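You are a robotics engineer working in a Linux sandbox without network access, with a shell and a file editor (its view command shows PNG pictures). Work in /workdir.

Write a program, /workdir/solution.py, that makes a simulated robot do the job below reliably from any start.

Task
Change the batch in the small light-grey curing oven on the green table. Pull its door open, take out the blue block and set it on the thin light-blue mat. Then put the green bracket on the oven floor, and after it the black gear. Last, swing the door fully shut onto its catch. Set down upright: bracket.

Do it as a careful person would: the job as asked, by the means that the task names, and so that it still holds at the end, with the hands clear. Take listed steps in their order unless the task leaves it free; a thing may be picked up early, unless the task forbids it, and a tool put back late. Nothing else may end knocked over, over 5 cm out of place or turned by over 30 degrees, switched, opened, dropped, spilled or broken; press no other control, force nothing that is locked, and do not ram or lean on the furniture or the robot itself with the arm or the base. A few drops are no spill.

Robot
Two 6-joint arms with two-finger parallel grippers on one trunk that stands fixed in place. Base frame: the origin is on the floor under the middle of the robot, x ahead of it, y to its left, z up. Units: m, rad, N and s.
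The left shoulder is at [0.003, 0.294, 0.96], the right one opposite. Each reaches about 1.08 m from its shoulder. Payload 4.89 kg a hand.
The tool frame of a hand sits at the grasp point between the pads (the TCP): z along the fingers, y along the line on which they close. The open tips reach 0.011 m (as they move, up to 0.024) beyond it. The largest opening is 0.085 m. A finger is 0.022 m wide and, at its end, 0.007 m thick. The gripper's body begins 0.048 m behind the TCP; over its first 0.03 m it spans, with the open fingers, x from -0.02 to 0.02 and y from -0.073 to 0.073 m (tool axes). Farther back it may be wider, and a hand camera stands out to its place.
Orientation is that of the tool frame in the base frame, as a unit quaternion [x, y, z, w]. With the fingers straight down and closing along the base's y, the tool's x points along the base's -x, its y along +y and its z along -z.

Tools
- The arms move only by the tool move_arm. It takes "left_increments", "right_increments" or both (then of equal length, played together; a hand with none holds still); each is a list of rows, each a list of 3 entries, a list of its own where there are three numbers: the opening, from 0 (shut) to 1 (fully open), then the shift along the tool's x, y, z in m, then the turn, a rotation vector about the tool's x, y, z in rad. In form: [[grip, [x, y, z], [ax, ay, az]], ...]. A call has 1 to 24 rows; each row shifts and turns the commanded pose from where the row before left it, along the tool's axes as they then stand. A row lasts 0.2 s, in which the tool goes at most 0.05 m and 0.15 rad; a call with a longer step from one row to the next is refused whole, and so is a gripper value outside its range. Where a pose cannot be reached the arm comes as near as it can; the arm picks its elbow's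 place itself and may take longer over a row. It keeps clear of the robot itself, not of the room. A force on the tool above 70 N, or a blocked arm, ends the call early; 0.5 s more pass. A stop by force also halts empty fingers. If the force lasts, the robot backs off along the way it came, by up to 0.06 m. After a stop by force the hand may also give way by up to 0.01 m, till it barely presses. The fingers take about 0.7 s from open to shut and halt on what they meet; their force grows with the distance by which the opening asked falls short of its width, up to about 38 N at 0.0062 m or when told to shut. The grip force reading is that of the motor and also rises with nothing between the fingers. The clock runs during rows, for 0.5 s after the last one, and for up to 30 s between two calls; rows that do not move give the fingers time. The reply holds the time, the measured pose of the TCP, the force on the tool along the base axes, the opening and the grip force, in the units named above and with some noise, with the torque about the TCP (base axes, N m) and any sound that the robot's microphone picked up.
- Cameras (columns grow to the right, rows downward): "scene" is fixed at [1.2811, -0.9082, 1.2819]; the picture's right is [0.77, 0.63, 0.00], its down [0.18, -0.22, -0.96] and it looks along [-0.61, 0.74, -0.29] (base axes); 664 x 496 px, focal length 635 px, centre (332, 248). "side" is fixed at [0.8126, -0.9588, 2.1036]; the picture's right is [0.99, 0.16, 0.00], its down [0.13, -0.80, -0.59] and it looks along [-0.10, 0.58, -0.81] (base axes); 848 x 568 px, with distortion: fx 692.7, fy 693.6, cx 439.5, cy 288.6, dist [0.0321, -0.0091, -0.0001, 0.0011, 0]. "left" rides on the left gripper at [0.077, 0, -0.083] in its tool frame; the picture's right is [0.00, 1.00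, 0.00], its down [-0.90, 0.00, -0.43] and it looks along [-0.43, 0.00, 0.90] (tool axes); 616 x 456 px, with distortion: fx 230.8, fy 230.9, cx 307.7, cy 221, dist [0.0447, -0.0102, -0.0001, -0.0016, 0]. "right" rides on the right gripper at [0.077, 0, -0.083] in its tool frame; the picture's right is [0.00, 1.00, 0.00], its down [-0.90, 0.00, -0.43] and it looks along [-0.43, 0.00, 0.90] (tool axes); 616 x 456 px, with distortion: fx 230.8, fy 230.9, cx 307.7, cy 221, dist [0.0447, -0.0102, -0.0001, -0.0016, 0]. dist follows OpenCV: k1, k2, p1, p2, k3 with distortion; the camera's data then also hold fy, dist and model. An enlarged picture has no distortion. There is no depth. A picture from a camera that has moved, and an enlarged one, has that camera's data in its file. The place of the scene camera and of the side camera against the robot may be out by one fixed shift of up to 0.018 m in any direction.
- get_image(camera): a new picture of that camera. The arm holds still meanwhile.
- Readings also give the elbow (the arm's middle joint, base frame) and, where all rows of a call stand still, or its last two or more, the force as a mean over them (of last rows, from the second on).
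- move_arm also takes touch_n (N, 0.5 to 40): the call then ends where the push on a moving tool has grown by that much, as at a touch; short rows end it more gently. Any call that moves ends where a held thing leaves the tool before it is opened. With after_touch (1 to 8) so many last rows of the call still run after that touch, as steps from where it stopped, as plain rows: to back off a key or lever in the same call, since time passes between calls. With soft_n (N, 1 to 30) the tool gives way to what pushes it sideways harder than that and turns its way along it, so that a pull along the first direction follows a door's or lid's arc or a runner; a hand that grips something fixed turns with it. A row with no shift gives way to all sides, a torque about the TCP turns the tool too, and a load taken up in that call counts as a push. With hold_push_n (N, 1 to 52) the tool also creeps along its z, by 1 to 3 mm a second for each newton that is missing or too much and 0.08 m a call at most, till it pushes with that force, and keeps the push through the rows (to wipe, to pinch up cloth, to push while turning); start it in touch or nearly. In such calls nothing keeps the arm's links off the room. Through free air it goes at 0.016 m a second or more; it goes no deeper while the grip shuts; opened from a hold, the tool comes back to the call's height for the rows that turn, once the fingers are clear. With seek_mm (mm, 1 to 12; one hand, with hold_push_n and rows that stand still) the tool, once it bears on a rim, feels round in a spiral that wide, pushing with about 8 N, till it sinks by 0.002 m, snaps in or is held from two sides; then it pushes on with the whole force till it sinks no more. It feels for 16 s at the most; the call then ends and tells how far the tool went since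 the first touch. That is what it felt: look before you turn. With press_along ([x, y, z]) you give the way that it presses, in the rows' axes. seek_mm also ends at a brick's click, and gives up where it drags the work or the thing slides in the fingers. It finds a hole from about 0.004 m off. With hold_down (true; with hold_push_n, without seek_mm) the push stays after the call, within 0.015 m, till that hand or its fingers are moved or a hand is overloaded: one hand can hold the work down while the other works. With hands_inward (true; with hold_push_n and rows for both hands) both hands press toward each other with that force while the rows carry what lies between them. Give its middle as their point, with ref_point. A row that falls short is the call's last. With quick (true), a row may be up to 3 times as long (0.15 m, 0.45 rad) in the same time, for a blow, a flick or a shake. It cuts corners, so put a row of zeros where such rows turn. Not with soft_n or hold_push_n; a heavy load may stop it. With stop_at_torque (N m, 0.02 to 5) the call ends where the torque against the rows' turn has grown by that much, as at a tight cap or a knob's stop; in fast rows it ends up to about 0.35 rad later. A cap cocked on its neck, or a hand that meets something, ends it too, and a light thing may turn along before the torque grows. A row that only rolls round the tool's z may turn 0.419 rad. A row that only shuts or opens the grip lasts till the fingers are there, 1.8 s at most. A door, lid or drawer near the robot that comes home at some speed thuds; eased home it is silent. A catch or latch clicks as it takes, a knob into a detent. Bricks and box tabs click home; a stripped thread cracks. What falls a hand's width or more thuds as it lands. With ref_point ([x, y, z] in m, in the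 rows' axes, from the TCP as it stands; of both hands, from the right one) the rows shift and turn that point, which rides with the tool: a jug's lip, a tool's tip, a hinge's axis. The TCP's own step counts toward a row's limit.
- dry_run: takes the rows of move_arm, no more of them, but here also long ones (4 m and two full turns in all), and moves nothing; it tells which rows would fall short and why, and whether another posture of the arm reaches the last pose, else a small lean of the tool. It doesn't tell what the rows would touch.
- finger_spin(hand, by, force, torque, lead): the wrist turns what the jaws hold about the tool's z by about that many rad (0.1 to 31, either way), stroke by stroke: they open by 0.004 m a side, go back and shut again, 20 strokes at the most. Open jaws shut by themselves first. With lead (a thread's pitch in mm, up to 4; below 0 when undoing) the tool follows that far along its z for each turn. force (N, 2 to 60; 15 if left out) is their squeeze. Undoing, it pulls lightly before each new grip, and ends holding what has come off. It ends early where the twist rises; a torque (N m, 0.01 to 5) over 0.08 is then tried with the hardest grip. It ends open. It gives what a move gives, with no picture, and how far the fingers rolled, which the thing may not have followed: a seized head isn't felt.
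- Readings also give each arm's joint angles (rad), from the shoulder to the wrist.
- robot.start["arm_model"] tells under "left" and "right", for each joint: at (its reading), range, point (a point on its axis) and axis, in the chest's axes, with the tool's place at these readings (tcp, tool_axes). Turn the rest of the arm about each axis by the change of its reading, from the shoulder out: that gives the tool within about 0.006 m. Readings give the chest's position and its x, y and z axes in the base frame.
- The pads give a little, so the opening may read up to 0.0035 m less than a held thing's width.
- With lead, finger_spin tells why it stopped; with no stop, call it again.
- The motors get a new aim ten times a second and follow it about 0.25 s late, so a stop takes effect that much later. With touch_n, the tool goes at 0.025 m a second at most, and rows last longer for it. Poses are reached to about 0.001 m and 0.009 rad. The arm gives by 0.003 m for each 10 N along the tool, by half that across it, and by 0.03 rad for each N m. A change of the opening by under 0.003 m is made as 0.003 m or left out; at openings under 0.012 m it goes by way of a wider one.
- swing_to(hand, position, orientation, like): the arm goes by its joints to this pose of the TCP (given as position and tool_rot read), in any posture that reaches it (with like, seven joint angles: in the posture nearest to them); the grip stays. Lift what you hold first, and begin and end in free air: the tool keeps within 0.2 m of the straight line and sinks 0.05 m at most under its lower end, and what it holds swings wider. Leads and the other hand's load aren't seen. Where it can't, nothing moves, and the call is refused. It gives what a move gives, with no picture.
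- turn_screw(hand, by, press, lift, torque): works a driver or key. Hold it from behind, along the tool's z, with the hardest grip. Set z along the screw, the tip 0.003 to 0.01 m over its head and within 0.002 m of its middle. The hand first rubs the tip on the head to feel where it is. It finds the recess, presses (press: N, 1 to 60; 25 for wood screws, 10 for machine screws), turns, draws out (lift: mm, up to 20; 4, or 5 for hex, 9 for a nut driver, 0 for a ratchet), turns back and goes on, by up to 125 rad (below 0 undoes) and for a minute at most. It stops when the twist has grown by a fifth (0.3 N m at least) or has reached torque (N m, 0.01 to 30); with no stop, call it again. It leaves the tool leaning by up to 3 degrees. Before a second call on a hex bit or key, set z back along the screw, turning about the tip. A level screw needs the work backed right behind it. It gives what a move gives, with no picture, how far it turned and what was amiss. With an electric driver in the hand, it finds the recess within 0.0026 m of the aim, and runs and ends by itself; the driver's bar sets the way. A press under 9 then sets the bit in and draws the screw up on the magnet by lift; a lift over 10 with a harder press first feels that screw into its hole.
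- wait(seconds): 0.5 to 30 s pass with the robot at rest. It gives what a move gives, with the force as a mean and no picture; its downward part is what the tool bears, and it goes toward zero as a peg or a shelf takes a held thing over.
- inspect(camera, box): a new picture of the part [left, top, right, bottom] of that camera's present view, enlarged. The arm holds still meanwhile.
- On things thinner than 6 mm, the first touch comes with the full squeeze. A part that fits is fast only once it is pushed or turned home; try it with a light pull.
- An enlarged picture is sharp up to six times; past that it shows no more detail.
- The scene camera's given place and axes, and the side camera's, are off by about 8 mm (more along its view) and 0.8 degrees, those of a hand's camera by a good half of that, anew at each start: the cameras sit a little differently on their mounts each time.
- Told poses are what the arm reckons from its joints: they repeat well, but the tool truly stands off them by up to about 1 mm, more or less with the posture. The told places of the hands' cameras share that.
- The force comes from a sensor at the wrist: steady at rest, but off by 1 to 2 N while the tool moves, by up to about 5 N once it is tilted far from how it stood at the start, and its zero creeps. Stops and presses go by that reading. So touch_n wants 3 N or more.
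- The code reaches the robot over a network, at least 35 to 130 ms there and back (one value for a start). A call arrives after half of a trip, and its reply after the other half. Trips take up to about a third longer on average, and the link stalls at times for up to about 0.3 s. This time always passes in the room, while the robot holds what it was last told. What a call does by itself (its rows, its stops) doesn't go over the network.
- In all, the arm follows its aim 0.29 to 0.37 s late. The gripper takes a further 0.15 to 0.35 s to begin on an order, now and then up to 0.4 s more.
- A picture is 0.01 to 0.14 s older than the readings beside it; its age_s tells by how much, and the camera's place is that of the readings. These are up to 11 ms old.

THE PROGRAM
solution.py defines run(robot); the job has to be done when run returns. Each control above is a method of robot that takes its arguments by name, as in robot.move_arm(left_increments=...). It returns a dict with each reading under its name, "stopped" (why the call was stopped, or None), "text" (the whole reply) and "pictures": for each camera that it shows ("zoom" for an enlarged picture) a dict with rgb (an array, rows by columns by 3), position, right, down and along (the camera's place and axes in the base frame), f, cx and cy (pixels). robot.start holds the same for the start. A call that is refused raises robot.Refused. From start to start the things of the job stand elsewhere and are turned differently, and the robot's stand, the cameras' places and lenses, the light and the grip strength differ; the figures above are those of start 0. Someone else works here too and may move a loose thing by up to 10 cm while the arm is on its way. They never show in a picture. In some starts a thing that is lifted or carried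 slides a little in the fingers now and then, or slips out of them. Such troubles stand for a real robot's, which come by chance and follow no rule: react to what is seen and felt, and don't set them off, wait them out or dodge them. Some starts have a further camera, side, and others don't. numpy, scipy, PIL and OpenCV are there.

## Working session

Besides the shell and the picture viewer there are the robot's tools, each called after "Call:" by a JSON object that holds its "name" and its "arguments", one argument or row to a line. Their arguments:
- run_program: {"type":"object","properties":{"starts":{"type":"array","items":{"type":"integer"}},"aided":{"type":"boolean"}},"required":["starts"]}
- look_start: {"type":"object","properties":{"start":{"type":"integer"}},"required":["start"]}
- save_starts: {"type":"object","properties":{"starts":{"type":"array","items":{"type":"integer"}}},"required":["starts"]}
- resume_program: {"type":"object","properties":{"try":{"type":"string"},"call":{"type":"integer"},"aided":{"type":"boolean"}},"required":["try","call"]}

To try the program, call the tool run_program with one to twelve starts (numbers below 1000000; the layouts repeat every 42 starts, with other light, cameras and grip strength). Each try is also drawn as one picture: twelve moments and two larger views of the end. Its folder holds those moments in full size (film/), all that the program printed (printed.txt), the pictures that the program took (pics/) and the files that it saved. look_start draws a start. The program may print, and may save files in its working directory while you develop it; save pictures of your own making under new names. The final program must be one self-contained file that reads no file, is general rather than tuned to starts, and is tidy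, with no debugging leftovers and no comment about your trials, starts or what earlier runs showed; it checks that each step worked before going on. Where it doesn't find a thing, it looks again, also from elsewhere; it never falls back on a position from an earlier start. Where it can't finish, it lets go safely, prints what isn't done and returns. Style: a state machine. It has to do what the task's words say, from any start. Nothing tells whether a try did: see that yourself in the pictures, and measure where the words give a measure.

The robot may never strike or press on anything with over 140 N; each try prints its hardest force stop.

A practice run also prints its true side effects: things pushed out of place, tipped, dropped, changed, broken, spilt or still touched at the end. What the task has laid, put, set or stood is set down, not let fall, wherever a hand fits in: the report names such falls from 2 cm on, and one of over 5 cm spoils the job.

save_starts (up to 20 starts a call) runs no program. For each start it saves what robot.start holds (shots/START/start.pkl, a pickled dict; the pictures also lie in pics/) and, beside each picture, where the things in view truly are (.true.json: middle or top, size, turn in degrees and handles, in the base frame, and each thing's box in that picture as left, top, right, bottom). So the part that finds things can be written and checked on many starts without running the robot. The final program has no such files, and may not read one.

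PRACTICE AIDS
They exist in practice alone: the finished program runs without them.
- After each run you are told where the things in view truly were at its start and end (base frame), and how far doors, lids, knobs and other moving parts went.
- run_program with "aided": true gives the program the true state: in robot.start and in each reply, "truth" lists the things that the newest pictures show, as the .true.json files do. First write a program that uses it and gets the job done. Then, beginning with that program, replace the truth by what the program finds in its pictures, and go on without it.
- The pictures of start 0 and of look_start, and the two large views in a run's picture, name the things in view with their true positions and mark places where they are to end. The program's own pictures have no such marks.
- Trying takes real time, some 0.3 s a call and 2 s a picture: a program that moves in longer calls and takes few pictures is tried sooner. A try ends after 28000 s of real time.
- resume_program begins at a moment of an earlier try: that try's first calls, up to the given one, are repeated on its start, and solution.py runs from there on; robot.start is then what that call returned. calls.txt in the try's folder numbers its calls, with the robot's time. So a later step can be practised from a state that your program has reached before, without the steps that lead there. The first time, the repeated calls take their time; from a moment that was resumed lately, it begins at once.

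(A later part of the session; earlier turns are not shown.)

```bash
cd /workdir; cat src/c_world.py src/d_motion.py
```

```text
# ---------------------------------------------------------------------------
# The things of the job. The oven's frame has its origin on the floor under the hinge,
# x along the shut door toward the handle and y into the oven.
# ---------------------------------------------------------------------------

TABLE_Z, MAT_Z, FLOOR_Z = 0.900, 0.903, 0.940
OVEN_LO, OVEN_HI = np.array([-0.004, 0.021, TABLE_Z]), np.array([0.398, 0.382, 1.199])
CAVITY_LO, CAVITY_HI = np.array([0.017, 0.021, FLOOR_Z]), np.array([0.297, 0.358, 1.170])
DOOR_LO, DOOR_HI = np.array([-0.003, 0.003, 0.930]), np.array([0.298, 0.019, 1.168])
HANDLE = np.array([0.256, -0.032, 1.049])
HANDLE_RADIUS, HANDLE_HALF = 0.006, 0.063
DIAL = ((0.33, -0.002, 1.01), (0.37, 0.021, 1.05))
MAT_HALF, TABLE_EDGE = np.array([0.125, 0.2]), -0.317
BENCH = ((-0.14, -0.36, 0.0), (2.4, 0.6, TABLE_Z + 0.002))
BACK_WALL = ((-0.1, 0.41, 0.0), (2.4, 0.9, 2.2))
ROBOT_BODY = [((-0.13, -0.56, 0.74), (0.17, 0.56, 0.80)), ((-0.085, -0.03, 0.8), (-0.02, 0.03, 1.75)),
              ((-0.12, -0.09, 1.62), (0.08, 0.09, 1.85))]


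def oven_walls():
    (x0, y0, z0), (x1, y1, z1) = OVEN_LO, OVEN_HI
    (a0, _, c0), (a1, b1, c1) = CAVITY_LO, CAVITY_HI
    return [((x0, y0, z0), (x1, y1, c0)), ((x0, y0, c1), (x1, y1, z1)), ((x0, y0, z0), (a0, y1, z1)),
            ((a1, y0, z0), (x1, y1, z1)), ((x0, b1, z0), (x1, y1, z1))]


def door_pose(oven, angle):
    return oven @ pose(rot_z(-angle))


def door_boxes(with_handle=True):
    boxes = [(DOOR_LO, DOOR_HI)]
    if with_handle:
        boxes.append((HANDLE - (HANDLE_RADIUS, HANDLE_RADIUS, HANDLE_HALF), HANDLE + (HANDLE_RADIUS, 0.032, HANDLE_HALF)))
    return boxes


def hidden(eye, points, boxes):
    """Which points lie behind one of the boxes, seen from the eye."""
    ray = points - eye
    ray = np.where(np.abs(ray) < 1e-9, 1e-9, ray)
    covered = np.zeros(ray.shape[:-1], bool)
    for lo, hi in boxes:
        a, b = (lo - eye) / ray, (hi - eye) / ray
        enter, leave = np.minimum(a, b).max(-1), np.maximum(a, b).min(-1)
        covered |= (enter < leave) & (enter < 1) & (leave > 0)
    return covered


def shielded(eye, points, door):
    """Whether the oven or its door hides points from the eye; all in the oven's frame."""
    turn = rot_z(-door)
    return hidden(eye, points, np.array(oven_walls())) | hidden(eye @ turn, points @ turn, [(DOOR_LO, DOOR_HI)])


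# ---------------------------------------------------------------------------
# Obstacles and the free space between them
# ---------------------------------------------------------------------------

GOOD_GAP, LEAST_GAP, SNAG_RADIUS = 0.02, 0.006, 0.012


class Boxes:
    """Boxes, given by two corners, that stand square to one frame; round ones are upright cylinders.

    Fingertips and loads may come much nearer to touchable ones than the rest of the arm may;
    the rest may come nearer by `leeway`.
    """

    def __init__(self, T, corners, touchable=False, is_round=False, leeway=0.0):
        corners = np.array(corners, np.float32).reshape(-1, 2, 3)
        self.rot, self.pos = T[:3, :3].astype(np.float32), T[:3, 3].astype(np.float32)
        self.middle, self.half = corners.mean(1), (corners[:, 1] - corners[:, 0]) / 2
        self.touchable, self.is_round, self.leeway = touchable, is_round, leeway

    def distance(self, points):
        x, y, z = np.moveaxis((points.astype(np.float32) - self.pos) @ self.rot, -1, 0).copy()
        if self.is_round:
            x, y = np.hypot(x, y), np.zeros_like(y)
        nearest = np.full(x.shape, 9.0, np.float32)
        for middle, half in zip(self.middle, self.half):
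            a, b, c = (np.maximum(np.abs(p - m) - h, 0) for p, m, h in zip((x, y, z), middle, half))
            np.minimum(nearest, a * a + b * b + c * c, out=nearest)
        return np.sqrt(nearest)


class Balls:
    """An obstacle made of balls."""

    touchable = False

    def __init__(self, middles, radii):
        self.middles, self.radii = middles.astype(np.float32), radii.astype(np.float32)

    def distance(self, points):
        p = points.astype(np.float32)
        square = (p * p).sum(-1)[..., None] - 2 * p @ self.middles.T + (self.middles ** 2).sum(-1)
        return (np.sqrt(np.maximum(square, 0)) - self.radii).min(-1)


class Clutter:
    """Whatever else stands on the table, from a map of heights over the cells of the oven's frame."""

    touchable = False
    CELL = 0.01
    X, Y = np.arange(-0.10, 1.0, CELL), np.arange(-0.40, 0.40, CELL)
    Z = TABLE_Z + np.arange(0.5, 32) * CELL

    def __init__(self, oven, heights):
        self.to_oven, self.heights = np.linalg.inv(oven), heights
        solid = self.Z - TABLE_Z < heights[..., None]
        self.field = np.where(solid, -0.5, ndimage.distance_transform_edt(~solid)).astype(np.float32) * self.CELL

    @classmethod
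    def cells(cls):
        return np.stack(np.meshgrid(cls.X, cls.Y, indexing="ij"), -1)

    def distance(self, points):
        index = (apply(self.to_oven, points) - (self.X[0], self.Y[0], self.Z[0])) / self.CELL
        within = np.clip(index, 0, np.array(self.field.shape) - 1)
        near = ndimage.map_coordinates(self.field, np.moveaxis(within, -1, 0), order=1)
        beyond = np.linalg.norm(index - within, axis=-1) * self.CELL
        return np.where(beyond > 0.02, np.hypot(np.maximum(near, 0), beyond), near)


def gap_between(a, b):
    """For each posture, the least gap between two sets of balls."""
    (A, ra), (B, rb) = a, b
    square = (A * A).sum(-1)[:, :, None] - 2 * A @ B.transpose(0, 2, 1) + (B * B).sum(-1)[:, None]
    return (np.sqrt(np.maximum(square, 0)) - ra[:, None] - rb).min((1, 2))


def gap_to(obstacles, middles, radii, delicate):
    """The least gap of each set of balls; the last `delicate` balls may come near touchable things."""
    least = np.full(len(middles), 9.0)
    for obstacle in obstacles:
        gap = obstacle.distance(middles) - radii
        if obstacle.touchable:
            gap[:, -delicate:] *= 5
            gap[:, :-delicate] += obstacle.leeway
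        least = np.minimum(least, gap.min(1))
    return least


class Space:
    """Tells how clear of its surroundings an arm is, and finds ways through them.

    The wrist also keeps off the `snags`: the places where it was when the arm ran into something.
    """

    def __init__(self, arm, obstacles, opening, snags=()):
        self.arm, self.obstacles, self.snags = arm, obstacles, snags
        self.tool = np.vstack([hand_balls(opening), finger_balls(opening)])
        self.tips = len(finger_balls(opening))

    def gaps(self, q):
        """The least gap for each posture."""
        shoulder, upper, fore, wrist, tool = self.arm.balls(q, self.tool)
        middles, radii = (np.concatenate([part[k] for part in (upper, fore, wrist, tool)], 1 - k) for k in (0, 1))
        hand = (tool[0][:, -len(self.tool)::3], tool[1][-len(self.tool)::3])
        trunk = (np.concatenate([shoulder[0], upper[0][:, ::2]], 1), np.concatenate([shoulder[1], upper[1][::2]]))
        ends = (np.concatenate([wrist[0], tool[0][:, :-self.tips:2], fore[0][:, -4:]], 1),
                np.concatenate([wrist[1], tool[1][:-self.tips:2], fore[1][-4:]]))
        own = np.minimum(gap_between(ends, trunk), gap_between(hand, fore)) - 0.005
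        for snag in self.snags:
            own = np.minimum(own, np.linalg.norm(self.arm.wrists(q) - snag, axis=1) - SNAG_RADIUS)
        return np.minimum(gap_to(self.obstacles, middles, radii, self.tips), own)

    def rate(self, poses):
        """The least gap for each tool pose; -1 for those out of reach."""
        q, ok = self.arm.inverse(poses)
        gaps = np.full(len(q), -1.0)
        for first in range(0, ok.sum(), 1000):
            these = np.flatnonzero(ok)[first:first + 1000]
            gaps[these] = self.gaps(q[these])
        return gaps

    def rate_way(self, poses):
        """The least gap along a row of poses; -1 where the arm can't follow it."""
        q, ok = self.arm.inverse(np.array(poses))
        if not ok.all() or np.abs(np.diff(q, axis=0)).max(initial=0) > 0.8:
            return -1.0
        return float(self.gaps(q).min())

    def route(self, start, goal, margin=0.03, rounds=1500):
        """Corners of a free way through joint space, or None."""
        weight = np.array([0.7, 0.7, 0.5, 0.3, 0.3, 0.1])
        ends = np.array([start, goal])
        end_gap = self.gaps(ends) - 0.003
        rng = np.random.default_rng(0)

        def length(a, b):
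            return np.linalg.norm((a - b) * weight, axis=-1)

        def free_part(a, b):
            q = np.linspace(a, b, 2 + int(length(a, b) / 0.015))[1:]
            away = length(q[:, None], ends)
            need = np.minimum(margin, (end_gap + 0.12 * away).min(1))
            good = (self.arm.allowed(q) | (away[:, 0] < 0.05)) & (self.gaps(q) >= need)
            return q[:np.argmin(np.append(good, False))], good.all()

        def branch(tree, k):
            nodes, parents = tree
            return [] if k < 0 else branch(tree, parents[k]) + [nodes[k]]

        def grow(tree, aim, limit):
            nodes, parents = tree
            k = int(np.argmin(length(np.array(nodes), aim)))
            part = min(1.0, limit / max(length(nodes[k], aim), 1e-9))
            q, whole = free_part(nodes[k], nodes[k] + part * (aim - nodes[k]))
            if len(q) == 0:
                return None, False
            nodes.append(q[-1] if whole else q[len(q) // 2])
            parents.append(k)
            return nodes[-1], whole and part == 1.0

        if free_part(start, goal)[1]:
            return ends
        trees = [([start], [-1]), ([goal], [-1])]
        low, high = np.maximum(ends.min(0) - 1.0, self.arm.low), np.minimum(ends.max(0) + 1.0, self.arm.high)
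        for k in range(rounds):
            new, _ = grow(trees[k % 2], rng.uniform(low, high), 0.25)
            if new is not None and grow(trees[1 - k % 2], new, 9.0)[1]:
                way = branch(trees[0], len(trees[0][0]) - 1) + branch(trees[1], len(trees[1][0]) - 1)[-2::-1]
                break
        else:
            return None
        for _ in range(80):
            if len(way) < 3:
                break
            i, j = np.sort(rng.choice(len(way) - 1, 2, replace=False))
            a, b = (way[k] + rng.random() * (way[k + 1] - way[k]) for k in (i, j))
            if free_part(a, b)[1]:
                way = way[:i + 1] + [a, b] + way[j + 1:]
        return np.array(way)


# ---------------------------------------------------------------------------
# Moving a hand
# ---------------------------------------------------------------------------

class Hand:
    """One arm with its gripper; turns poses into the rows of move_arm."""

    def __init__(self, robot, side):
        self.robot, self.side = robot, side
        self.arm = Arm(side, robot.start)
        self.reading = robot.start
        self.aim = self.measured()
        self.opening = MAX_OPENING
        self.heard_click = False
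        self.snags = []

    def read(self, name):
        return np.array(self.reading[f"{self.side}_{name}"], float)

    def measured(self):
        return pose(Rotation.from_quat(self.read("tool_rot")).as_matrix(), self.read("position"))

    def joints(self):
        return np.delete(self.read("joint angles"), 2)

    def width(self):
        return float(self.read("grip_width"))

    def balls(self, padding):
        tool = np.vstack([hand_balls(self.width()), finger_balls(self.width())])
        parts = self.arm.balls(self.joints(), tool)
        return np.vstack([middles[0] for middles, _ in parts]), np.concatenate([radii for _, radii in parts]) + padding

    def feel(self, poses, **options):
        """Goes through the poses, one a row. Returns why it was stopped, or None."""
        grip = float(np.clip(self.opening / MAX_OPENING, 0, 1))
        for first in range(0, len(poses), 24):
            rows, before = [], self.aim
            for T in poses[first:first + 24]:
                step = np.linalg.inv(before) @ T
                rows.append([grip, step[:3, 3].tolist(), Rotation.from_matrix(step[:3, :3]).as_rotvec().tolist()])
                before = T
            self.reading = self.robot.move_arm(**{f"{self.side}_increments": rows}, **options)
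            self.aim = before
            self.heard_click |= "click" in self.reading["text"]
            debug_move(self, len(rows), options)  # DBG
            remarks = [line for line in self.reading["text"].splitlines() if "out of reach" in line or "leant on" in line]
            why = self.reading["stopped"] or "; ".join(remarks)
            if why or "hold_push_n" in options:
                self.aim = self.measured()
            if why:
                return why
        return None

    def follow(self, poses, **options):
        why = self.feel(poses, **options)
        if why:
            if "left the tool" not in why:
                self.snags.append(self.arm.wrists(self.joints())[0])
            raise Trouble(why)

    def line(self, *corners, step=0.03, **options):
        self.follow(through([self.aim, *corners], step)[1:], **options)

    def travel(self, way):
        """Follows the corners of a way through joint space."""
        fine = np.vstack([np.linspace(a, b, 2 + int(np.abs(b - a).max() / 0.01))[1:] for a, b in zip(way, way[1:])])
        path = self.arm.forward(fine)
        turns = Rotation.from_matrix(path[:-1, :3, :3].transpose(0, 2, 1) @ path[1:, :3, :3]).magnitude()
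        shifts = np.linalg.norm(np.diff(path[:, :3, 3], axis=0), axis=1)
        cost = np.max([turns / 0.135, shifts / 0.045, np.abs(np.diff(fine, axis=0)).max(1, initial=0) / 0.2], 0)
        progress = np.append(0, np.cumsum(cost))
        marks = np.linspace(0, progress[-1], math.ceil(progress[-1]) + 1)[1:]
        q = np.column_stack([np.interp(marks, progress, column) for column in fine.T])
        self.follow(through([self.aim, *self.arm.forward(np.vstack([q[:-1], way[-1:]]))], 0.049, 0.145)[1:])

    def grip(self, opening):
        if opening != self.opening:
            self.opening = opening
            self.follow([self.aim])

    def lower(self, depth, force):
        """Sinks by up to `depth` until the hand meets something. Returns whether it did."""
        why = self.feel(between(self.aim, shifted(self.aim, -depth * UP), 0.0015), touch_n=force)
        if why and "as much as was asked" not in why:
            raise Trouble(why)
        return bool(why)

    def rest(self):
        self.reading = self.robot.wait(seconds=0.5)
        far, turn = pose_gap(self.aim, self.measured())
        if far > 0.004 or turn > 0.025:
            debug_note("resync", round(far, 4), round(turn, 3))  # DBG
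            self.aim = self.measured()
```

```bash
cd /workdir; sed -n 1,270p src/i_job.py
```

```text
# ---------------------------------------------------------------------------
# The job as a state machine: each state does one step, checks it and returns the next state
# ---------------------------------------------------------------------------

# How far the wrist tips ahead and turns outward to look round for the oven.
GAZES = [(0.7, 0.0), (0.6, 0.55), (0.65, -0.7), (0.25, 0.55), (1.0, 0.0)]
# Places of the hand's camera and what it is turned to, in the oven's frame.
SURVEY_VIEWS = [((0.12, -0.30, 1.30), (0.27, -0.02, 1.02)), ((0.20, -0.20, 1.36), (0.18, -0.17, 0.9)),
                ((0.45, -0.38, 1.28), (0.42, -0.05, 0.95)), ((0.72, -0.22, 1.28), (0.45, -0.05, 0.95)),
                ((0.52, -0.06, 1.26), (0.54, 0.0, 0.9))]
INSIDE_VIEWS = [((0.16, -0.22, 1.14), (0.16, 0.17, 0.94)), ((0.22, -0.08, 1.10), (0.16, 0.17, 0.94))]
SIDE_VIEWS = [((0.09, -0.10, 1.08), (0.22, 0.2, 0.94)), ((0.27, -0.10, 1.08), (0.1, 0.2, 0.94))]
FROM_ABOVE = [(0.0, -0.05, 0.27), (0.09, -0.13, 0.24)]
ROUND_ABOUT = [(0.0, -0.10, 0.23), (0.15, -0.10, 0.16), (0.03, -0.21, 0.14), (-0.11, -0.13, 0.17)]
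DOOR_VIEWS = [((0.24, -0.30, 1.33), (0.08, -0.10, 1.05)), ((0.36, -0.20, 1.30), (0.10, -0.10, 1.05))]
BACK_OF_FLOOR = list(itertools.product(np.linspace(0.07, 0.25, 5), np.linspace(0.19, 0.31, 4), [FLOOR_Z]))
WIDE_OPEN = np.radians([103, 98, 93])
ENOUGH_EDGES, PLENTY_OF_EDGES, GUARD_N = 100, 160, 10.0
FAINT, CLEAR = 0.3, {False: 0.62, True: 0.5}
MOST_TROUBLES, MOST_ROUNDS, MOST_SHOVES, MOST_STAGINGS, MOST_SHUTTINGS = 12, 80, 12, 6, 3


class Job:
    """What has been done so far, and the states."""

    def __init__(self, robot):
        self.robot = robot
        self.hand, self.other = self.hands = [Hand(robot, side) for side in ("left", "right")]
        self.room = self.planner = self.main = self.thing = self.step = None
        self.mounts, self.gazes, self.trail, self.doubted = {}, list(GAZES), [], []
        self.surveyed = self.holding = self.at_handle = self.door_unsure = self.reviewed = False
        self.latched = True
        self.unsure, self.strayed, self.dropped = set(), set(), set()
        self.count = collections.Counter()
        self.overview = [self.view(picture, camera) for camera, picture in robot.start["pictures"].items()]

    # --- Looking ---

    def view(self, picture, camera):
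        view = View(picture, camera)
        view.T = nudged(view.told, self.mounts.get(camera, np.zeros(6)))
        view.in_front = [hand.balls(0.003) for hand in self.hands]
        view.door = self.room.door if self.room else 0.0
        return view

    def picture(self, hand, spot=None):
        """A view from the hand's camera. If the points `spot` lie in the dark, it is enlarged there, which exposes it anew."""
        hand.rest()
        reply = self.robot.get_image(camera=hand.side)
        view = self.view(reply["pictures"][hand.side], hand.side)
        box = None if spot is None else dark_part(view, spot)
        if box:
            debug_view(view, reply, self, "dim")  # DBG
            view = self.view(self.robot.inspect(camera=hand.side, box=box)["pictures"]["zoom"], hand.side)
        debug_view(view, reply, self)  # DBG
        return view

    def look(self, places, gap, spot=None):
        """Views from those of the places that the arm can get to."""
        views = []
        for eye, target in places:
            posture = self.planner.viewpoint(np.array(eye), np.array(target), gap)
            if posture is not None:
                self.hand.travel(self.planner.route(posture, max(gap, 0.03)))
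                debug_tag("round" if len(places) == 4 and gap < 0.03 else "inside" if gap == 0.02 else "door" if places is DOOR_VIEWS else "close" if gap < 0.03 else "search" if self.surveyed else "survey")  # DBG
                views.append(self.picture(self.hand, spot))
        return views

    def spot_of(self, thing):
        """The points at which a picture has to be bright enough to show the thing's colour; the black gear needs none."""
        return None if thing is self.room.gear else thing.core()

    def note(self, thing, T):
        thing.T = T
        self.unsure.discard(thing)
        self.strayed.discard(thing)
        return True

    def recognise(self, thing, views, in_oven, near=None):
        """Notes where the thing stands if the views show it; faintly will do at the very place where it is expected."""
        found = find_thing(self.room, views, thing, in_oven, near) if views else None
        found = debug_found(self, thing, found, in_oven)  # DBG
        if found is None:
            return False
        T, match = found
        expected = near is not None and thing not in self.strayed and pose_gap(T, near)[0] < 0.015
        return match > (FAINT if expected else CLEAR[in_oven]) and self.note(thing, T)

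    def look_closely(self, thing):
        """Looks for the thing standing round its last place, and anew at what lies about it.

        The block's top may be washed out on the mat, so it is seen from the side as well.
        """
        room = self.room
        if room.in_oven(thing.T):
            return self.recognise(thing, self.look(INSIDE_VIEWS, 0.02, self.spot_of(thing)), True, thing.T)
        at = room.local(thing.T)[:3, 3]
        views = self.look([(at + offset, at) for offset in FROM_ABOVE], 0.025)
        if views and thing is room.block:
            room.mat = find_mat(room, views)
            views += self.look([(at + offset, at) for offset in ROUND_ABOUT[1:3]], 0.025)
        if not self.recognise(thing, views, False, thing.T):
            return False
        if self.surveyed and thing is not room.block:
            room.clutter = Clutter(room.oven, np.minimum(room.clutter.heights, clutter_heights(room, views)))
        return True

    def examine(self, thing):
        """Looks for the thing from several sides of its last place, however it may lie there."""
        room = self.room
        at = apply(room.local(thing.T), thing.middle)
        deep = room.in_oven(thing.T) and at[1] > 0.08
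        turn = rot_z((0.0, 0.5, -0.4)[self.count["examinations"] % 3])
        self.count["examinations"] += 1
        places = INSIDE_VIEWS + SIDE_VIEWS if deep else [(at + turn @ offset, at) for offset in ROUND_ABOUT]
        views = self.look(places, 0.022, self.spot_of(thing))
        found = find_lying(room, views, thing, thing.T) if views else None
        debug_lying(self, thing, found)  # DBG
        return found is not None and found[1] > CLEAR[deep] and self.note(thing, found[0])

    def look_at(self, thing):
        if thing in self.strayed or not self.room.stands(thing.T):
            return self.examine(thing)
        return self.look_closely(thing) or self.examine(thing)

    def seek(self, thing):
        """Looks for the thing at its last place, then in the oven and over the whole table. Tells whether it is found."""
        room, last = self.room, thing.T
        if last is not None and self.look_at(thing):
            return True
        searches = [(INSIDE_VIEWS, 0.02, None), (INSIDE_VIEWS[1:] + SIDE_VIEWS, 0.02, apply(room.oven, BACK_OF_FLOOR))]
        for places, gap, spot in searches * int(room.door > OPEN_ENOUGH) + [(SURVEY_VIEWS[1:], 0.04, None)]:
            views, in_oven = self.look(places, gap, spot), places[0] in INSIDE_VIEWS
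            found = find_thing(room, views, thing, in_oven) if views else None
            found = debug_found(self, thing, found, in_oven)  # DBG
            if found and found[1] > FAINT:
                thing.T = found[0]
                if self.look_at(thing) if found[1] > CLEAR[in_oven] else self.examine(thing):
                    return True
        thing.T = last
        self.unsure.add(thing)
        return False

    def still_there(self):
        """Whether the hand's camera shows the thing where it is expected; less strictly if it was doubted there in vain."""
        thing = self.thing
        in_vain = sum(pose_gap(T, thing.T)[0] < 0.012 for T in self.doubted)
        if in_vain > 1:
            return True
        debug_tag("check")  # DBG
        offset, match = seen_offset(self.room, self.picture(self.hand, self.spot_of(thing)), thing)
        debug_note("still there", thing.name, round(offset, 4), match and round(match, 2))  # DBG
        if match is None or (offset < 0.014 and match > 0.1 if in_vain else offset < 0.008 and match > 0.3):
            return True
        self.doubted.append(thing.T)
        return False

    # --- Small steps ---

    def work_with(self, hand):
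        self.hand, self.other = hand, self.hands[hand is self.hands[0]]
        self.planner = Planner(self.room, self.hand, self.other)

    def go_to(self, T, opening):
        """Takes the hand through free air to a pose, where it opens as asked."""
        self.hand.grip(min(self.hand.opening, opening))
        self.hand.travel(self.planner.route(self.hand.arm.inverse(T)[0][0]))
        self.hand.grip(opening)

    def reach(self, way_in, opening):
        """Brings the hand to the thing, looking on the way. If the thing has moved, it goes back and returns False."""
        self.go_to(way_in[0], opening)
        self.unsure.add(self.thing)
        poses = through(way_in, 0.02)
        near = max(1, int(np.argmax(np.linalg.norm(poses[:, :3, 3] - poses[-1, :3, 3], axis=1) < 0.06)))
        for first, end in ((1, 1), (1, near), (near, len(poses))):
            self.hand.follow(poses[first:end], touch_n=GUARD_N)
            if not self.still_there():
                self.hand.follow(poses[:end - 1][::-1])
                return False
        return True

    def holds(self, width, skew=0.0):
        """Whether the fingers have stopped on something of this width; taken askew, it may stay askew between them."""
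        return -0.0045 < self.hand.width() - width < 0.003 + 0.05 * abs(skew)

    def holds_thing(self):
        return self.holds(self.step.grasp.width, self.step.grasp.skew)

    def swing_door(self, ends):
        """Takes the handle and leads the door round its hinge."""
        hand, room = self.hand, self.room
        swing = self.planner.swing(room.door, ends, room.door == 0 and self.count["pulls"] > 2)
        self.go_to(backed(swing.holds[0], 0.07), HANDLE_OPENING)
        self.at_handle = self.door_unsure = True
        hand.heard_click = False
        hand.line(swing.holds[0], touch_n=GUARD_N)
        hand.grip(0.0)
        stages = np.digitize(swing.angles, np.radians([2.7, 7, 45]))
        for part in np.split(np.arange(len(stages)), np.union1d([1], np.flatnonzero(np.diff(stages)) + 1)):
            hand.follow(swing.holds[part])
            if not self.holds(2 * HANDLE_RADIUS):
                raise Trouble("the fingers don't hold the door's handle")
            room.door = swing.angles[part[-1]]

    def is_placed(self, thing):
        room = self.room
        if thing.T is None or thing in self.strayed | self.dropped:
            return False
        outline = apply(thing.T, thing.skin)
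        if thing is room.block:
            return not room.in_oven(thing.T) and room.mat_margin(outline).min() > 0.01 and room.door_gap(thing, thing.T) > 0.012
        inside = apply(np.linalg.inv(room.oven), outline)[:, 1].min() > DOOR_HI[1] + 0.012
        return inside and room.in_oven(thing.T) and room.stands(thing.T)

    # --- States: getting to know the room ---

    def find_oven(self):
        oven, _, edges = best_oven(self.overview, oven_guesses(self.overview))
        debug_oven(self.robot, oven, f"first {edges:.0f}")  # DBG
        if edges < PLENTY_OF_EDGES and self.gazes:
            return self.glance
        if edges < ENOUGH_EDGES:
            return self.give_up
        self.room = Room(oven)
        stand = apply(oven, (0.16, -0.65, 0.96))
        self.main = min(self.hands, key=lambda hand: np.linalg.norm(hand.arm.base - stand))
        self.work_with(self.main)
        for hand in self.hands:
            hand.arm.spare(self.room.table_top(), hand.joints()[0])
        return self.park

    def glance(self):
        """Each arm rises, draws in and turns its wrist for a further view; the room being unknown, it never sinks."""
        lean, aside = self.gazes.pop(0)
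        for hand, other in (self.hands, self.hands[::-1]):
            start = hand.joints()
            way = np.linspace(start, (start[0], -0.35, 1.4, 1.05 + lean, np.pi / 2 + aside, 0.0), 20)
            heights = hand.arm.forward(way)[:, 2, 3]
            gaps = Space(hand.arm, [Boxes(np.eye(4), ROBOT_BODY), Balls(*other.balls(0.0))], hand.opening).gaps(way)
            if heights.min() > min(heights[0], OVEN_HI[2] + 0.15) - 0.005 and gaps.min() > min(gaps[0], 0.03) - 0.005:
                hand.travel(way[[0, -1]])
                self.overview.append(self.picture(hand))
        return self.find_oven

    def park(self):
        planner = Planner(self.room, self.other, self.hand)
        self.other.travel(planner.route(planner.parking(), 0.05))
        return self.choose if self.surveyed else self.survey

    def survey(self):
        room, seen = self.room, {}
        for _ in range(2):
            missing = [place for place in SURVEY_VIEWS if not seen.get(place)]
            seen.update({place: self.look([place], 0.045) for place in missing})
            views = sum(seen.values(), [])
            if not views:
                raise Trouble("the arm can't get to look at the table")
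            if missing:
                oven, mounts, edges = best_oven(views, [room.oven])
                debug_oven(self.robot, oven, f"survey {len(views)} {edges:.0f}")  # DBG
                if edges < ENOUGH_EDGES:
                    self.overview += views
                    self.room = None
                    raise Trouble("the oven isn't where it seemed to be")
                room.oven, self.mounts = oven, mounts
                room.tone = table_tone(room, views)
                room.mat = find_mat(room, views)
```

```bash
cd /workdir; sed -n 270,521p src/i_job.py
```

```text
                room.mat = find_mat(room, views)
                self.hand.arm.spare(room.table_top(), self.hand.joints()[0])
        if room.mat is None:
            raise Trouble("the mat isn't to be seen")
        for thing in (room.bracket, room.gear):
            self.recognise(thing, views, False)
            if not self.seek(thing):
                raise Trouble(f"the {thing.name} isn't to be seen")
        room.clutter = Clutter(room.oven, clutter_heights(room, views))
        self.unsure.add(room.block)
        self.surveyed = True
        return self.choose

    # --- States: the job ---

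    def choose(self):
        """Picks the first step that is still to be done."""
        room = self.room
        self.count["rounds"] += 1
        if self.count["rounds"] > MOST_ROUNDS or self.count["troubles"] > MOST_TROUBLES:
            return self.give_up
        if self.door_unsure:
            return self.check_door
        waiting = [thing for thing in room.things if not self.is_placed(thing)]
        if not waiting:
            if room.door == 0 and self.latched:
                return self.withdraw
            return self.shut_door if self.reviewed else self.review
        self.reviewed = False
        if room.door < OPEN_ENOUGH:
            waiting = [thing for thing in (room.bracket, room.gear)
                       if thing in self.strayed or room.door_gap(thing, thing.T) < 0.012]
            if not waiting:
                return self.open_door
        self.thing = waiting[0]
        return self.locate if self.thing in self.unsure else self.plan

    def open_door(self):
        self.count["pulls"] += 1
        self.swing_door(WIDE_OPEN)
        return self.leave_handle

    def leave_handle(self):
        self.at_handle = False
        self.latched |= self.hand.heard_click
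        self.hand.grip(HANDLE_OPENING)
        self.hand.line(backed(self.hand.aim, 0.07))
        return self.check_door

    def check_door(self):
        self.hand.grip(0.0)
        views = self.look(DOOR_VIEWS, 0.04)
        if not views:
            raise Trouble("the door isn't to be seen")
        angle = door_angle(self.room, views)
        debug_door(self, angle)  # DBG
        if abs(angle - self.room.door) > rad(3):
            self.room.door = angle if angle > rad(1.6) else 0.0
        self.latched &= self.room.door == 0
        self.door_unsure = False
        return self.choose

    def locate(self):
        self.hand.grip(0.0)
        if not self.seek(self.thing) and not self.is_placed(self.thing):
            raise Trouble(f"the {self.thing.name} isn't to be seen")
        return self.choose if self.hand is self.main else self.change_hands

    def plan(self):
        room, thing = self.room, self.thing
        most = MOST_SHOVES if thing is room.block else MOST_STAGINGS
        self.step = self.planner.next_step(thing, self.count[thing] < most)
        if self.step is None and not room.in_oven(thing.T) and self.count[thing] < most:
            self.count[thing] += 1
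            return self.change_hands
        if self.step is None:
            self.unsure.add(thing)
            raise Trouble(f"there is no way to move the {thing.name}")
        debug_plan(self)  # DBG
        if isinstance(self.step, Shove):
            return self.shove
        self.count[thing] += thing is not room.block and not room.in_oven(self.step.carry[-1])
        return self.approach

    def change_hands(self):
        """The arms trade roles: the second one fetches what the main one can't take, then gives way again."""
        self.work_with(self.other)
        self.park()
        return self.choose if self.hand is self.main else self.fetch

    def fetch(self):
        if self.thing is self.room.block:
            self.step = self.planner.next_step(self.thing, False)
        else:
            self.step = self.planner.staging(self.thing, Planner(self.room, self.other, self.hand))
        if self.step is None:
            self.unsure.add(self.thing)
            raise Trouble(f"neither arm can take the {self.thing.name}")
        debug_plan(self)  # DBG
        return self.approach

    def shove(self):
        """Draws or turns the block on the oven's floor toward a pose in which it can be grasped."""
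        hand, shove = self.hand, self.step
        if not self.reach(shove.way_in, 0.0):
            return self.locate
        self.count[self.thing] += 1
        if shove.presses:
            if not hand.lower(0.016, 4.0):
                raise Trouble("the fingertips didn't meet the block")
            sunk = hand.aim[2, 3] - shove.stroke[0][2, 3]
            hand.follow(shifted(shove.stroke[1:], sunk * UP), hold_push_n=6.0, press_along=(-hand.aim[2, :3]).tolist())
        else:
            hand.line(*shove.stroke, step=0.005, touch_n=2 * GUARD_N)
        self.thing.T = shove.end
        hand.line(*shove.way_out)
        return self.locate

    def approach(self):
        return self.grasp if self.reach(self.step.way_in, self.step.grasp.opening) else self.locate

    def grasp(self):
        self.strayed.add(self.thing)
        self.hand.grip(0.0)
        if not self.holds_thing():
            raise Trouble(f"the fingers didn't get hold of the {self.thing.name}")
        self.holding = True
        return self.carry

    def carry(self):
        hand, move = self.hand, self.step
        for before, T in zip(move.carry, move.carry[1:-1]):
            self.trail.append(hand.aim)
            debug_drop(self, before, T)  # DBG
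            if before is move.carry[0]:
                hand.line(T @ move.grasp.hold, step=0.004)
            elif self.room.in_oven(before) or self.room.in_oven(T):
                hand.line(T @ move.grasp.hold, step=0.02, touch_n=1.5 * GUARD_N)
            else:
                hand.line(T @ move.grasp.hold, step=0.02)
            if not self.holds_thing():
                raise Trouble(f"the {self.thing.name} has slipped from the fingers")
            debug_carried(self)  # DBG
        self.trail = []
        return self.set_down

    def set_down(self):
        hand, move, thing = self.hand, self.step, self.thing
        if not hand.lower(hand.aim[2, 3] - move.way_out[0][2, 3] + 0.009, 4.0):
            raise Trouble(f"the {thing.name} met nothing to stand on")
        debug_note("set down dz", round(hand.aim[2, 3] - move.way_out[0][2, 3], 4))  # DBG
        hand.grip(move.grasp.opening)
        self.holding, thing.T = False, move.carry[-1]
        self.strayed.discard(thing)
        self.dropped.discard(thing)
        hand.line(*move.way_out[1:], touch_n=GUARD_N)
        return self.locate

    def review(self):
        """Makes sure, before the door is shut, that all three things are where they belong."""
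        room = self.room
        self.hand.grip(0.0)
        if room.door > OPEN_ENOUGH:
            views = self.look(INSIDE_VIEWS, 0.02)
            for thing in (room.bracket, room.gear):
                if not self.recognise(thing, views, True, thing.T):
                    self.seek(thing)
        self.seek(room.block)
        self.reviewed = True
        return self.choose

    def shut_door(self):
        hand = self.hand
        self.count["shuttings"] += 1
        if self.count["shuttings"] > MOST_SHUTTINGS:
            return self.give_up
        self.swing_door([0.0])
        home = shifted(hand.aim, 0.012 * self.room.oven[:3, 1])
        hand.feel(between(hand.aim, home, 0.001), touch_n=12.0 if hand.heard_click else 40.0)
        debug_note("click", hand.heard_click)  # DBG
        return self.leave_handle

    def withdraw(self):
        """Makes sure that the door has left the block on the mat, and takes the hand well away."""
        self.look_closely(self.room.block)
        if not self.is_placed(self.room.block):
            return self.choose
        self.hand.travel(self.planner.route(self.planner.parking(), 0.05))
        print("Done: the block is on the mat, the bracket and the gear are in the oven, and its door is shut.")

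    # --- States: when a step has failed ---

    def after(self, trouble):
        """The next step toward an empty hand in free air."""
        print(f"Trouble: {str(trouble)[:120]}")
        debug_note("TROUBLE", trouble)  # DBG
        self.count["troubles"] += 1
        if self.at_handle:
            return self.leave_handle
        if self.holding:
            return self.put_back if self.trail else self.let_go
        return self.draw_back if self.count["troubles"] <= MOST_TROUBLES + 2 else self.give_up

    def put_back(self):
        """Takes the held thing back along the way that it came."""
        trail, self.trail = self.trail, []
        if self.holds_thing():
            self.hand.line(*trail[:0:-1], step=0.02, touch_n=2 * GUARD_N)
        return self.let_go

    def let_go(self):
        """Lowers the thing till it stands, if it is still in the fingers."""
        held = self.hand.aim @ np.linalg.inv(self.step.grasp.hold)
        self.holding, self.thing.T = False, self.room.under(held)
        if self.hand.width() > 0.003:
            self.hand.lower(self.hand.aim[2, 3] - TABLE_Z, 4.0)
        elif held[2, 3] - self.thing.T[2, 3] > 0.025:
            self.dropped.add(self.thing)
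        return self.draw_back

    def draw_back(self):
        hand = self.hand
        if hand.opening == 0 and hand.width() > 0.002:
            hand.grip(min(hand.width() + 0.025, MAX_OPENING))
        if self.surveyed:
            hand.line(*self.planner.retreat(self.thing), touch_n=2 * GUARD_N)
        if self.count["troubles"] > MOST_TROUBLES:
            return self.give_up
        if not self.surveyed:
            return self.park if self.room else self.find_oven
        return self.choose if hand is self.main else self.change_hands

    def give_up(self):
        room = self.room
        if not self.surveyed:
            print("Not done: nothing was moved, as the oven, the mat, the bracket and the gear weren't all found.")
            return
        undone = [f"the {thing.name} isn't {'on the mat' if thing is room.block else 'in the oven'}"
                  for thing in room.things if not self.is_placed(thing)]
        undone += ["the door isn't known to be shut on its catch"] * (self.door_unsure or not self.latched)
        print("Not done: " + "; ".join(undone or ["the hand isn't clear of the door"]) + ".")


def run(robot):
    job = Job(robot)
    state = job.find_oven
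    while state:
        debug_state(job, state)  # DBG
        try:
            state = state()
        except (Trouble, robot.Refused) as trouble:
            state = job.after(trouble)
```

```bash
cd /workdir; sed -n 1,215p src/h_plans.py
```

```text
# ---------------------------------------------------------------------------
# Choosing how to move
# ---------------------------------------------------------------------------

Way = collections.namedtuple("Way", "score corners")
Move = collections.namedtuple("Move", "score grasp way_in carry way_out")
Swing = collections.namedtuple("Swing", "score holds angles")
Shove = collections.namedtuple("Shove", "score way_in stroke way_out end presses")
CHOOSINESS = 1.0, 0.5, 0.15
HANDLE_OPENING, MOST_TWIST, FAIR_SCORE = 0.05, rad(60), 0.009
LIFT, SAG, DOUBT, TURNS, OPEN_ENOUGH = 0.017, 0.009, 0.004, 24, rad(88)


def score_of(plan):
    return plan.score if plan else -1.0


def first_good(plans):
    """The first plan that keeps well clear, else the best of them, else None."""
    best = None
    for plan in plans:
        best = max(best, plan, key=score_of)
        if score_of(best) > GOOD_GAP - 0.004:
            break
    return best


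class Planner:
    """Tries ways of doing each step on the model of the room and picks one that keeps well clear."""

    def __init__(self, room, hand, other):
        self.room, self.hand, self.other, self.arm = room, hand, other, hand.arm
        self.choosy = 1.0

    @property
    def least(self):
        """The least gap that will do; like the weight of all preferences, it is lowered where nothing else is left."""
        return self.choosy * LEAST_GAP

    def space(self, opening, without=None, extra=()):
        obstacles = self.room.obstacles(without) + [Balls(*self.other.balls(0.03)), *extra]
        return Space(self.arm, obstacles, opening, self.hand.snags if self.choosy > CHOOSINESS[-1] else ())

    def route(self, goal, margin=0.03):
        """A way through joint space from the present aim to a posture."""
        start = self.arm.inverse(self.hand.aim)[0][0]
        start += 2 * np.pi * np.round((self.hand.joints() - start) / (2 * np.pi))
        space = self.space(self.hand.opening)
        for gap in (margin, 0.5 * margin):
            way = space.route(start, goal, gap)
            if way is not None:
                return way
        raise Trouble("there is no free way for the arm")

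    def parking(self):
        """A posture of this arm, near the present one, that leaves the oven and the table to the other arm."""
        ends = apply(self.room.oven, [(-0.2, -0.25, 1.2), (0.0, 0.0, 1.2), (0.4, 0.0, 1.2), (0.8, -0.2, 1.2)])
        lanes = np.vstack([np.linspace(self.other.arm.base + 0.3 * UP, end, 8) for end in ends])
        busy = [Balls(lanes, np.zeros(len(lanes)))]
        q = np.array([(turn, lean, bend, lean + bend, np.pi / 2, 0.0)
                      for turn in np.arange(-0.9, 0.7, 0.15) for lean, bend in ((-0.3, 1.4), (-0.55, 1.55))])
        apart = Space(self.arm, busy, MAX_OPENING)
        links = self.arm.balls(q, apart.tool)[1:]
        room_left = np.min([gap_to(busy, middles, radii, 1) for middles, radii in links], 0)
        score = np.minimum(room_left, 0.3) - 0.03 * np.abs(q - self.hand.joints())[:, :3].sum(1)
        return q[np.argmax(score - (self.space(MAX_OPENING).gaps(q) < 0.04))]

    def viewpoint(self, eye, target, gap):
        """A posture with the hand's camera near `eye` and turned to `target` (both in the oven's frame), or None."""
        tilt = Rotation.from_rotvec((0, rad(8), 0)).as_matrix()
        for spread in (0.05, 0.11):
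            poses, costs = [], []
            for shift in spread * np.array(list(itertools.product((0, -1, 1, -2, 2), (0, -1, 1, 2), (0, 0.8)))):
                at = eye + shift
                if shielded(at, target + 0.01 * UP, self.room.door):
                    continue
                x, y, z = target - at
                for spin in np.radians(np.arange(0, 360, 30)):
                    R = tool_axes(math.atan2(y, x), math.atan2(-z, math.hypot(x, y)), spin) @ tilt
                    poses.append(self.room.oven @ pose(R, at - R @ HAND_CAMERA))
                    costs.append(6 * np.linalg.norm(shift) - 0.5 * abs(R[0, 1]))
            q, _ = self.arm.inverse(np.array(poses))
            gaps = self.space(self.hand.opening).rate(np.array(poses))
            if (gaps >= gap).any():
                costs = np.array(costs) + 0.12 * np.abs(q - self.hand.joints()).sum(1) - 10 * np.minimum(gaps, gap + 0.02)
                return q[np.argmin(np.where(gaps >= gap, costs, np.inf))]
        return None

    def swing(self, start, ends, hooked):
        """How to hold the handle while the door goes from one angle to the first of `ends` that suits.

        A hooked hand starts aslant, with one finger behind the handle.
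        """
        room, best = self.room, None
        standing = room.fixtures() + [thing.obstacle() for thing in room.things if thing.T is not None] + [Balls(*self.other.balls(0.03))]
        styles = np.radians(list(itertools.product(range(-50, 51, 10), range(-60, 61, 10), (55, 45, 35, 22), (180, 0))))
        costs = 0.008 * np.abs(np.abs(styles[:, 0]) - hooked * rad(50)) + 0.002 * np.abs(styles[:, 1] - styles[:, 0])
        costs += 0.004 * (styles[:, 2] > rad(50))

        def hold(style, angle):
            heading = np.pi / 2 + style[0] + (style[1] - style[0]) * angle / rad(100)
            return backed(door_pose(room.oven, angle) @ pose(tool_axes(heading, *style[2:]), HANDLE), 0.008)

        for end in ends:
            scores, last = np.full(len(styles), GOOD_GAP + 0.01), None
            for angle, back in [(start, 0.07), *((a, 0.0) for a in np.linspace(start, end, 8)), (end, 0.07)]:
                poses = np.array([backed(hold(style, angle), back) for style in styles])
                door = Boxes(door_pose(room.oven, angle), door_boxes(False), True)
                q, _ = self.arm.inverse(poses)
                scores = np.minimum(scores, Space(self.arm, standing + [door], HANDLE_OPENING).rate(poses))
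                if last is not None:
                    scores[np.abs(q - last).max(1) > 1.2] = -1
                last = q
            k = int(np.argmax(scores - costs))
            if best is None or scores[k] > best.score + 0.004:
                slow = np.radians(np.arange(0.5, 5, 0.5))
                angles = np.concatenate([[min(start, end)], min(start, end) + slow[slow < abs(end - start)],
                                         np.arange(min(start, end) + rad(5), max(start, end) - rad(1), rad(4)), [max(start, end)]])
                angles = angles if end > start else angles[::-1]
                best = Swing(scores[k], np.array([hold(styles[k], angle) for angle in angles]), angles)
            if best.score >= GOOD_GAP:
                break
        if best.score < self.least:
            raise Trouble("the arm can't follow the door's handle")
        return best

    def mouths(self, poses):
        """For each pose in the oven, the poses in front of it that straight ways out, more or less aslant, lead to."""
        depths = self.room.local(poses)[:, 1, 3] + 0.055
        ways = np.array([(drift, -1, 0) for drift in (0, 0.15, -0.15, 0.3, -0.3, 0.45, -0.45)]) @ self.room.oven[:3, :3].T
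        return shifted(np.repeat(poses[:, None], len(ways), 1), depths[:, None, None] * ways)

    def way_off(self, T, space, first=0):
        """The clearest way from a tool pose at a thing out into free air, rated from its `first` pose on."""
        ways = [[T, backed(T, 0.1)], [T, backed(T, 0.03), shifted(backed(T, 0.03), 0.07 * UP)], [T, shifted(T, 0.09 * UP)]]
        if self.room.in_oven(T):
            behind = -T[:3, 2] * (1, 1, 0) / math.hypot(*T[:2, 2])
            clear = np.array([shifted(T, rise * (UP + behind)) for rise in (0.012, 0.03)])
            ends = shifted(self.mouths(clear), -0.015 * self.room.oven[:3, 1])
            ways = [[T, backed(T, 0.2)]] + [[T, clear[j], ends[j, k]] for k in range(ends.shape[1]) for j in (0, 1)]
        best = Way(-2.0, None)
        for way in ways:
            best = max(best, Way(space.rate_way(through(way)[first:]), way), key=score_of)
            if best.score > GOOD_GAP + 0.005:
                break
        return best

    def retreat(self, thing):
        """The corners of a way from wherever the hand has stopped out into free air, sparing the thing if it can."""
        T, opening = self.hand.aim, self.hand.opening
        if self.space(opening).rate(T[None])[0] > GOOD_GAP and not self.room.in_oven(T):
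            return []
        beside = [thing.obstacle(None, True)] if thing and thing.T is not None else []
        ways = (self.way_off(T, self.space(opening, thing, extra), 1) for extra in (beside, []))
        return max(ways, key=lambda way: min(way.score, 0.002)).corners[1:]

    def exits(self, thing, holding, hold, T, lift):
        """The two clearest ways for a held thing from just above a resting pose into the open."""
        lifted = shifted(T, lift * UP)
        if self.room.in_oven(T):
            ways = [[lifted, mouth] for mouth in self.mouths(lifted[None])[0]]
        elif self.load_gaps(thing, lifted[None])[0] > GOOD_GAP - 0.004:
            ways = [[lifted]]
        else:
            aside = np.array([shifted(lifted, rot_z(angle) @ (0.03, 0, 0)) for angle in np.arange(12) * np.pi / 6])
            ways = [[lifted], [lifted, aside[np.argmax(self.load_gaps(thing, aside))]]]
        ways = [Way(min(self.carry_gap(thing, holding, hold, way), GOOD_GAP + 0.005), way) for way in ways]
        return [way for way in sorted(ways, key=score_of, reverse=True)[:2] if way.score >= self.least]

    def crossings(self, thing, holding, hold, first, last):
        """Corners for a held thing between two poses in the open: straight and low ones first, then detours."""
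        for rise in (0, 0.04, 0.08, 0.13):
            level = min(first[2, 3], last[2, 3]) + rise
            yield [shifted(T, (level - T[2, 3]) * UP) for T in (first, last) if abs(level - T[2, 3]) > 1e-4]
        straight = between(first, last)
        steps = np.random.default_rng(0).uniform((-0.14, -0.14, 0, -1), (0.14, 0.14, 0.09, 1), (100, 4))
        vias = np.array([shifted(straight[len(straight) // 2] @ pose(rot_z(step[3])), step[:3]) for step in steps])
        gaps = np.minimum(holding.rate(vias @ hold), self.load_gaps(thing, vias))
        for k in np.argsort(0.05 * np.linalg.norm(steps * (1, 1, 2, 0.1), axis=1) - np.minimum(gaps, 0.035))[:5]:
            yield [shifted(first, max(vias[k, 2, 3] - first[2, 3], 0.001) * UP), vias[k]]

    def carry_gap(self, thing, holding, hold, corners):
        """The least gap of the arm and of the thing that it holds along a way for that thing."""
        gap = holding.rate_way(through(corners, 0.03, 0.2) @ hold)
        return gap if gap < self.least else min(gap, self.load_gap_along(thing, through(corners, 0.02, 0.2)))

    def load_gaps(self, thing, poses):
        """How clear the thing is at each of the poses, even if it has sagged in the fingers."""
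        points = thing.skin @ poses[:, :3, :3].transpose(0, 2, 1) + poses[:, None, :3, 3]
        obstacles = self.room.obstacles(thing)
        return np.minimum(gap_to(obstacles, points, 0.0, len(thing.skin)),
                          gap_to([obstacle for obstacle in obstacles if not obstacle.touchable], points - SAG * UP, 0.0, 1))

    def load_gap_along(self, thing, poses):
        """The least gap of the thing on its way; at first it only has to get no nearer to its neighbours."""
        gaps = self.load_gaps(thing, poses)
        leaving = (np.linalg.norm(poses[:, :2, 3] - poses[0, :2, 3], axis=1) < 0.025) & (gaps > gaps[0] - 0.001)
        return np.where(leaving, np.maximum(gaps, 0.013), gaps).min()

    def move(self, thing, start, goals, goal_costs, enough=GOOD_GAP - 0.004):
        """The best way to take the thing at `start` and set it down at one of the goals, or None."""
        goal_costs = self.choosy * goal_costs
        goal_scores = np.minimum(self.load_gaps(thing, shifted(goals, 0.01 * UP)), GOOD_GAP) - goal_costs
        goals, goal_costs, goal_scores = (a[goal_scores > self.least] for a in (goals, goal_costs, goal_scores))
        if not len(goals):
            return None
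        choice = thing.grasps if self.room.stands(start) and self.choosy == 1 else thing.grasps + thing.pinches
        ups = np.unique(goals[:, 2, :3].round(3), axis=0)
        choice = [grasp for grasp in choice if (ups @ grasp.hold[:3, 2]).min() < -0.2]
        picks = np.array([start @ pose(rot_z(grasp.skew)) @ grasp.hold for grasp in choice])
        scores = np.zeros(len(picks))
        for opening in {grasp.opening for grasp in choice}:
            these = [grasp.opening == opening for grasp in choice]
            scores[these] = self.space(opening, thing, [thing.obstacle(start, True)]).rate(picks[these])
        costs = self.choosy * np.array([grasp.cost for grasp in choice])
```

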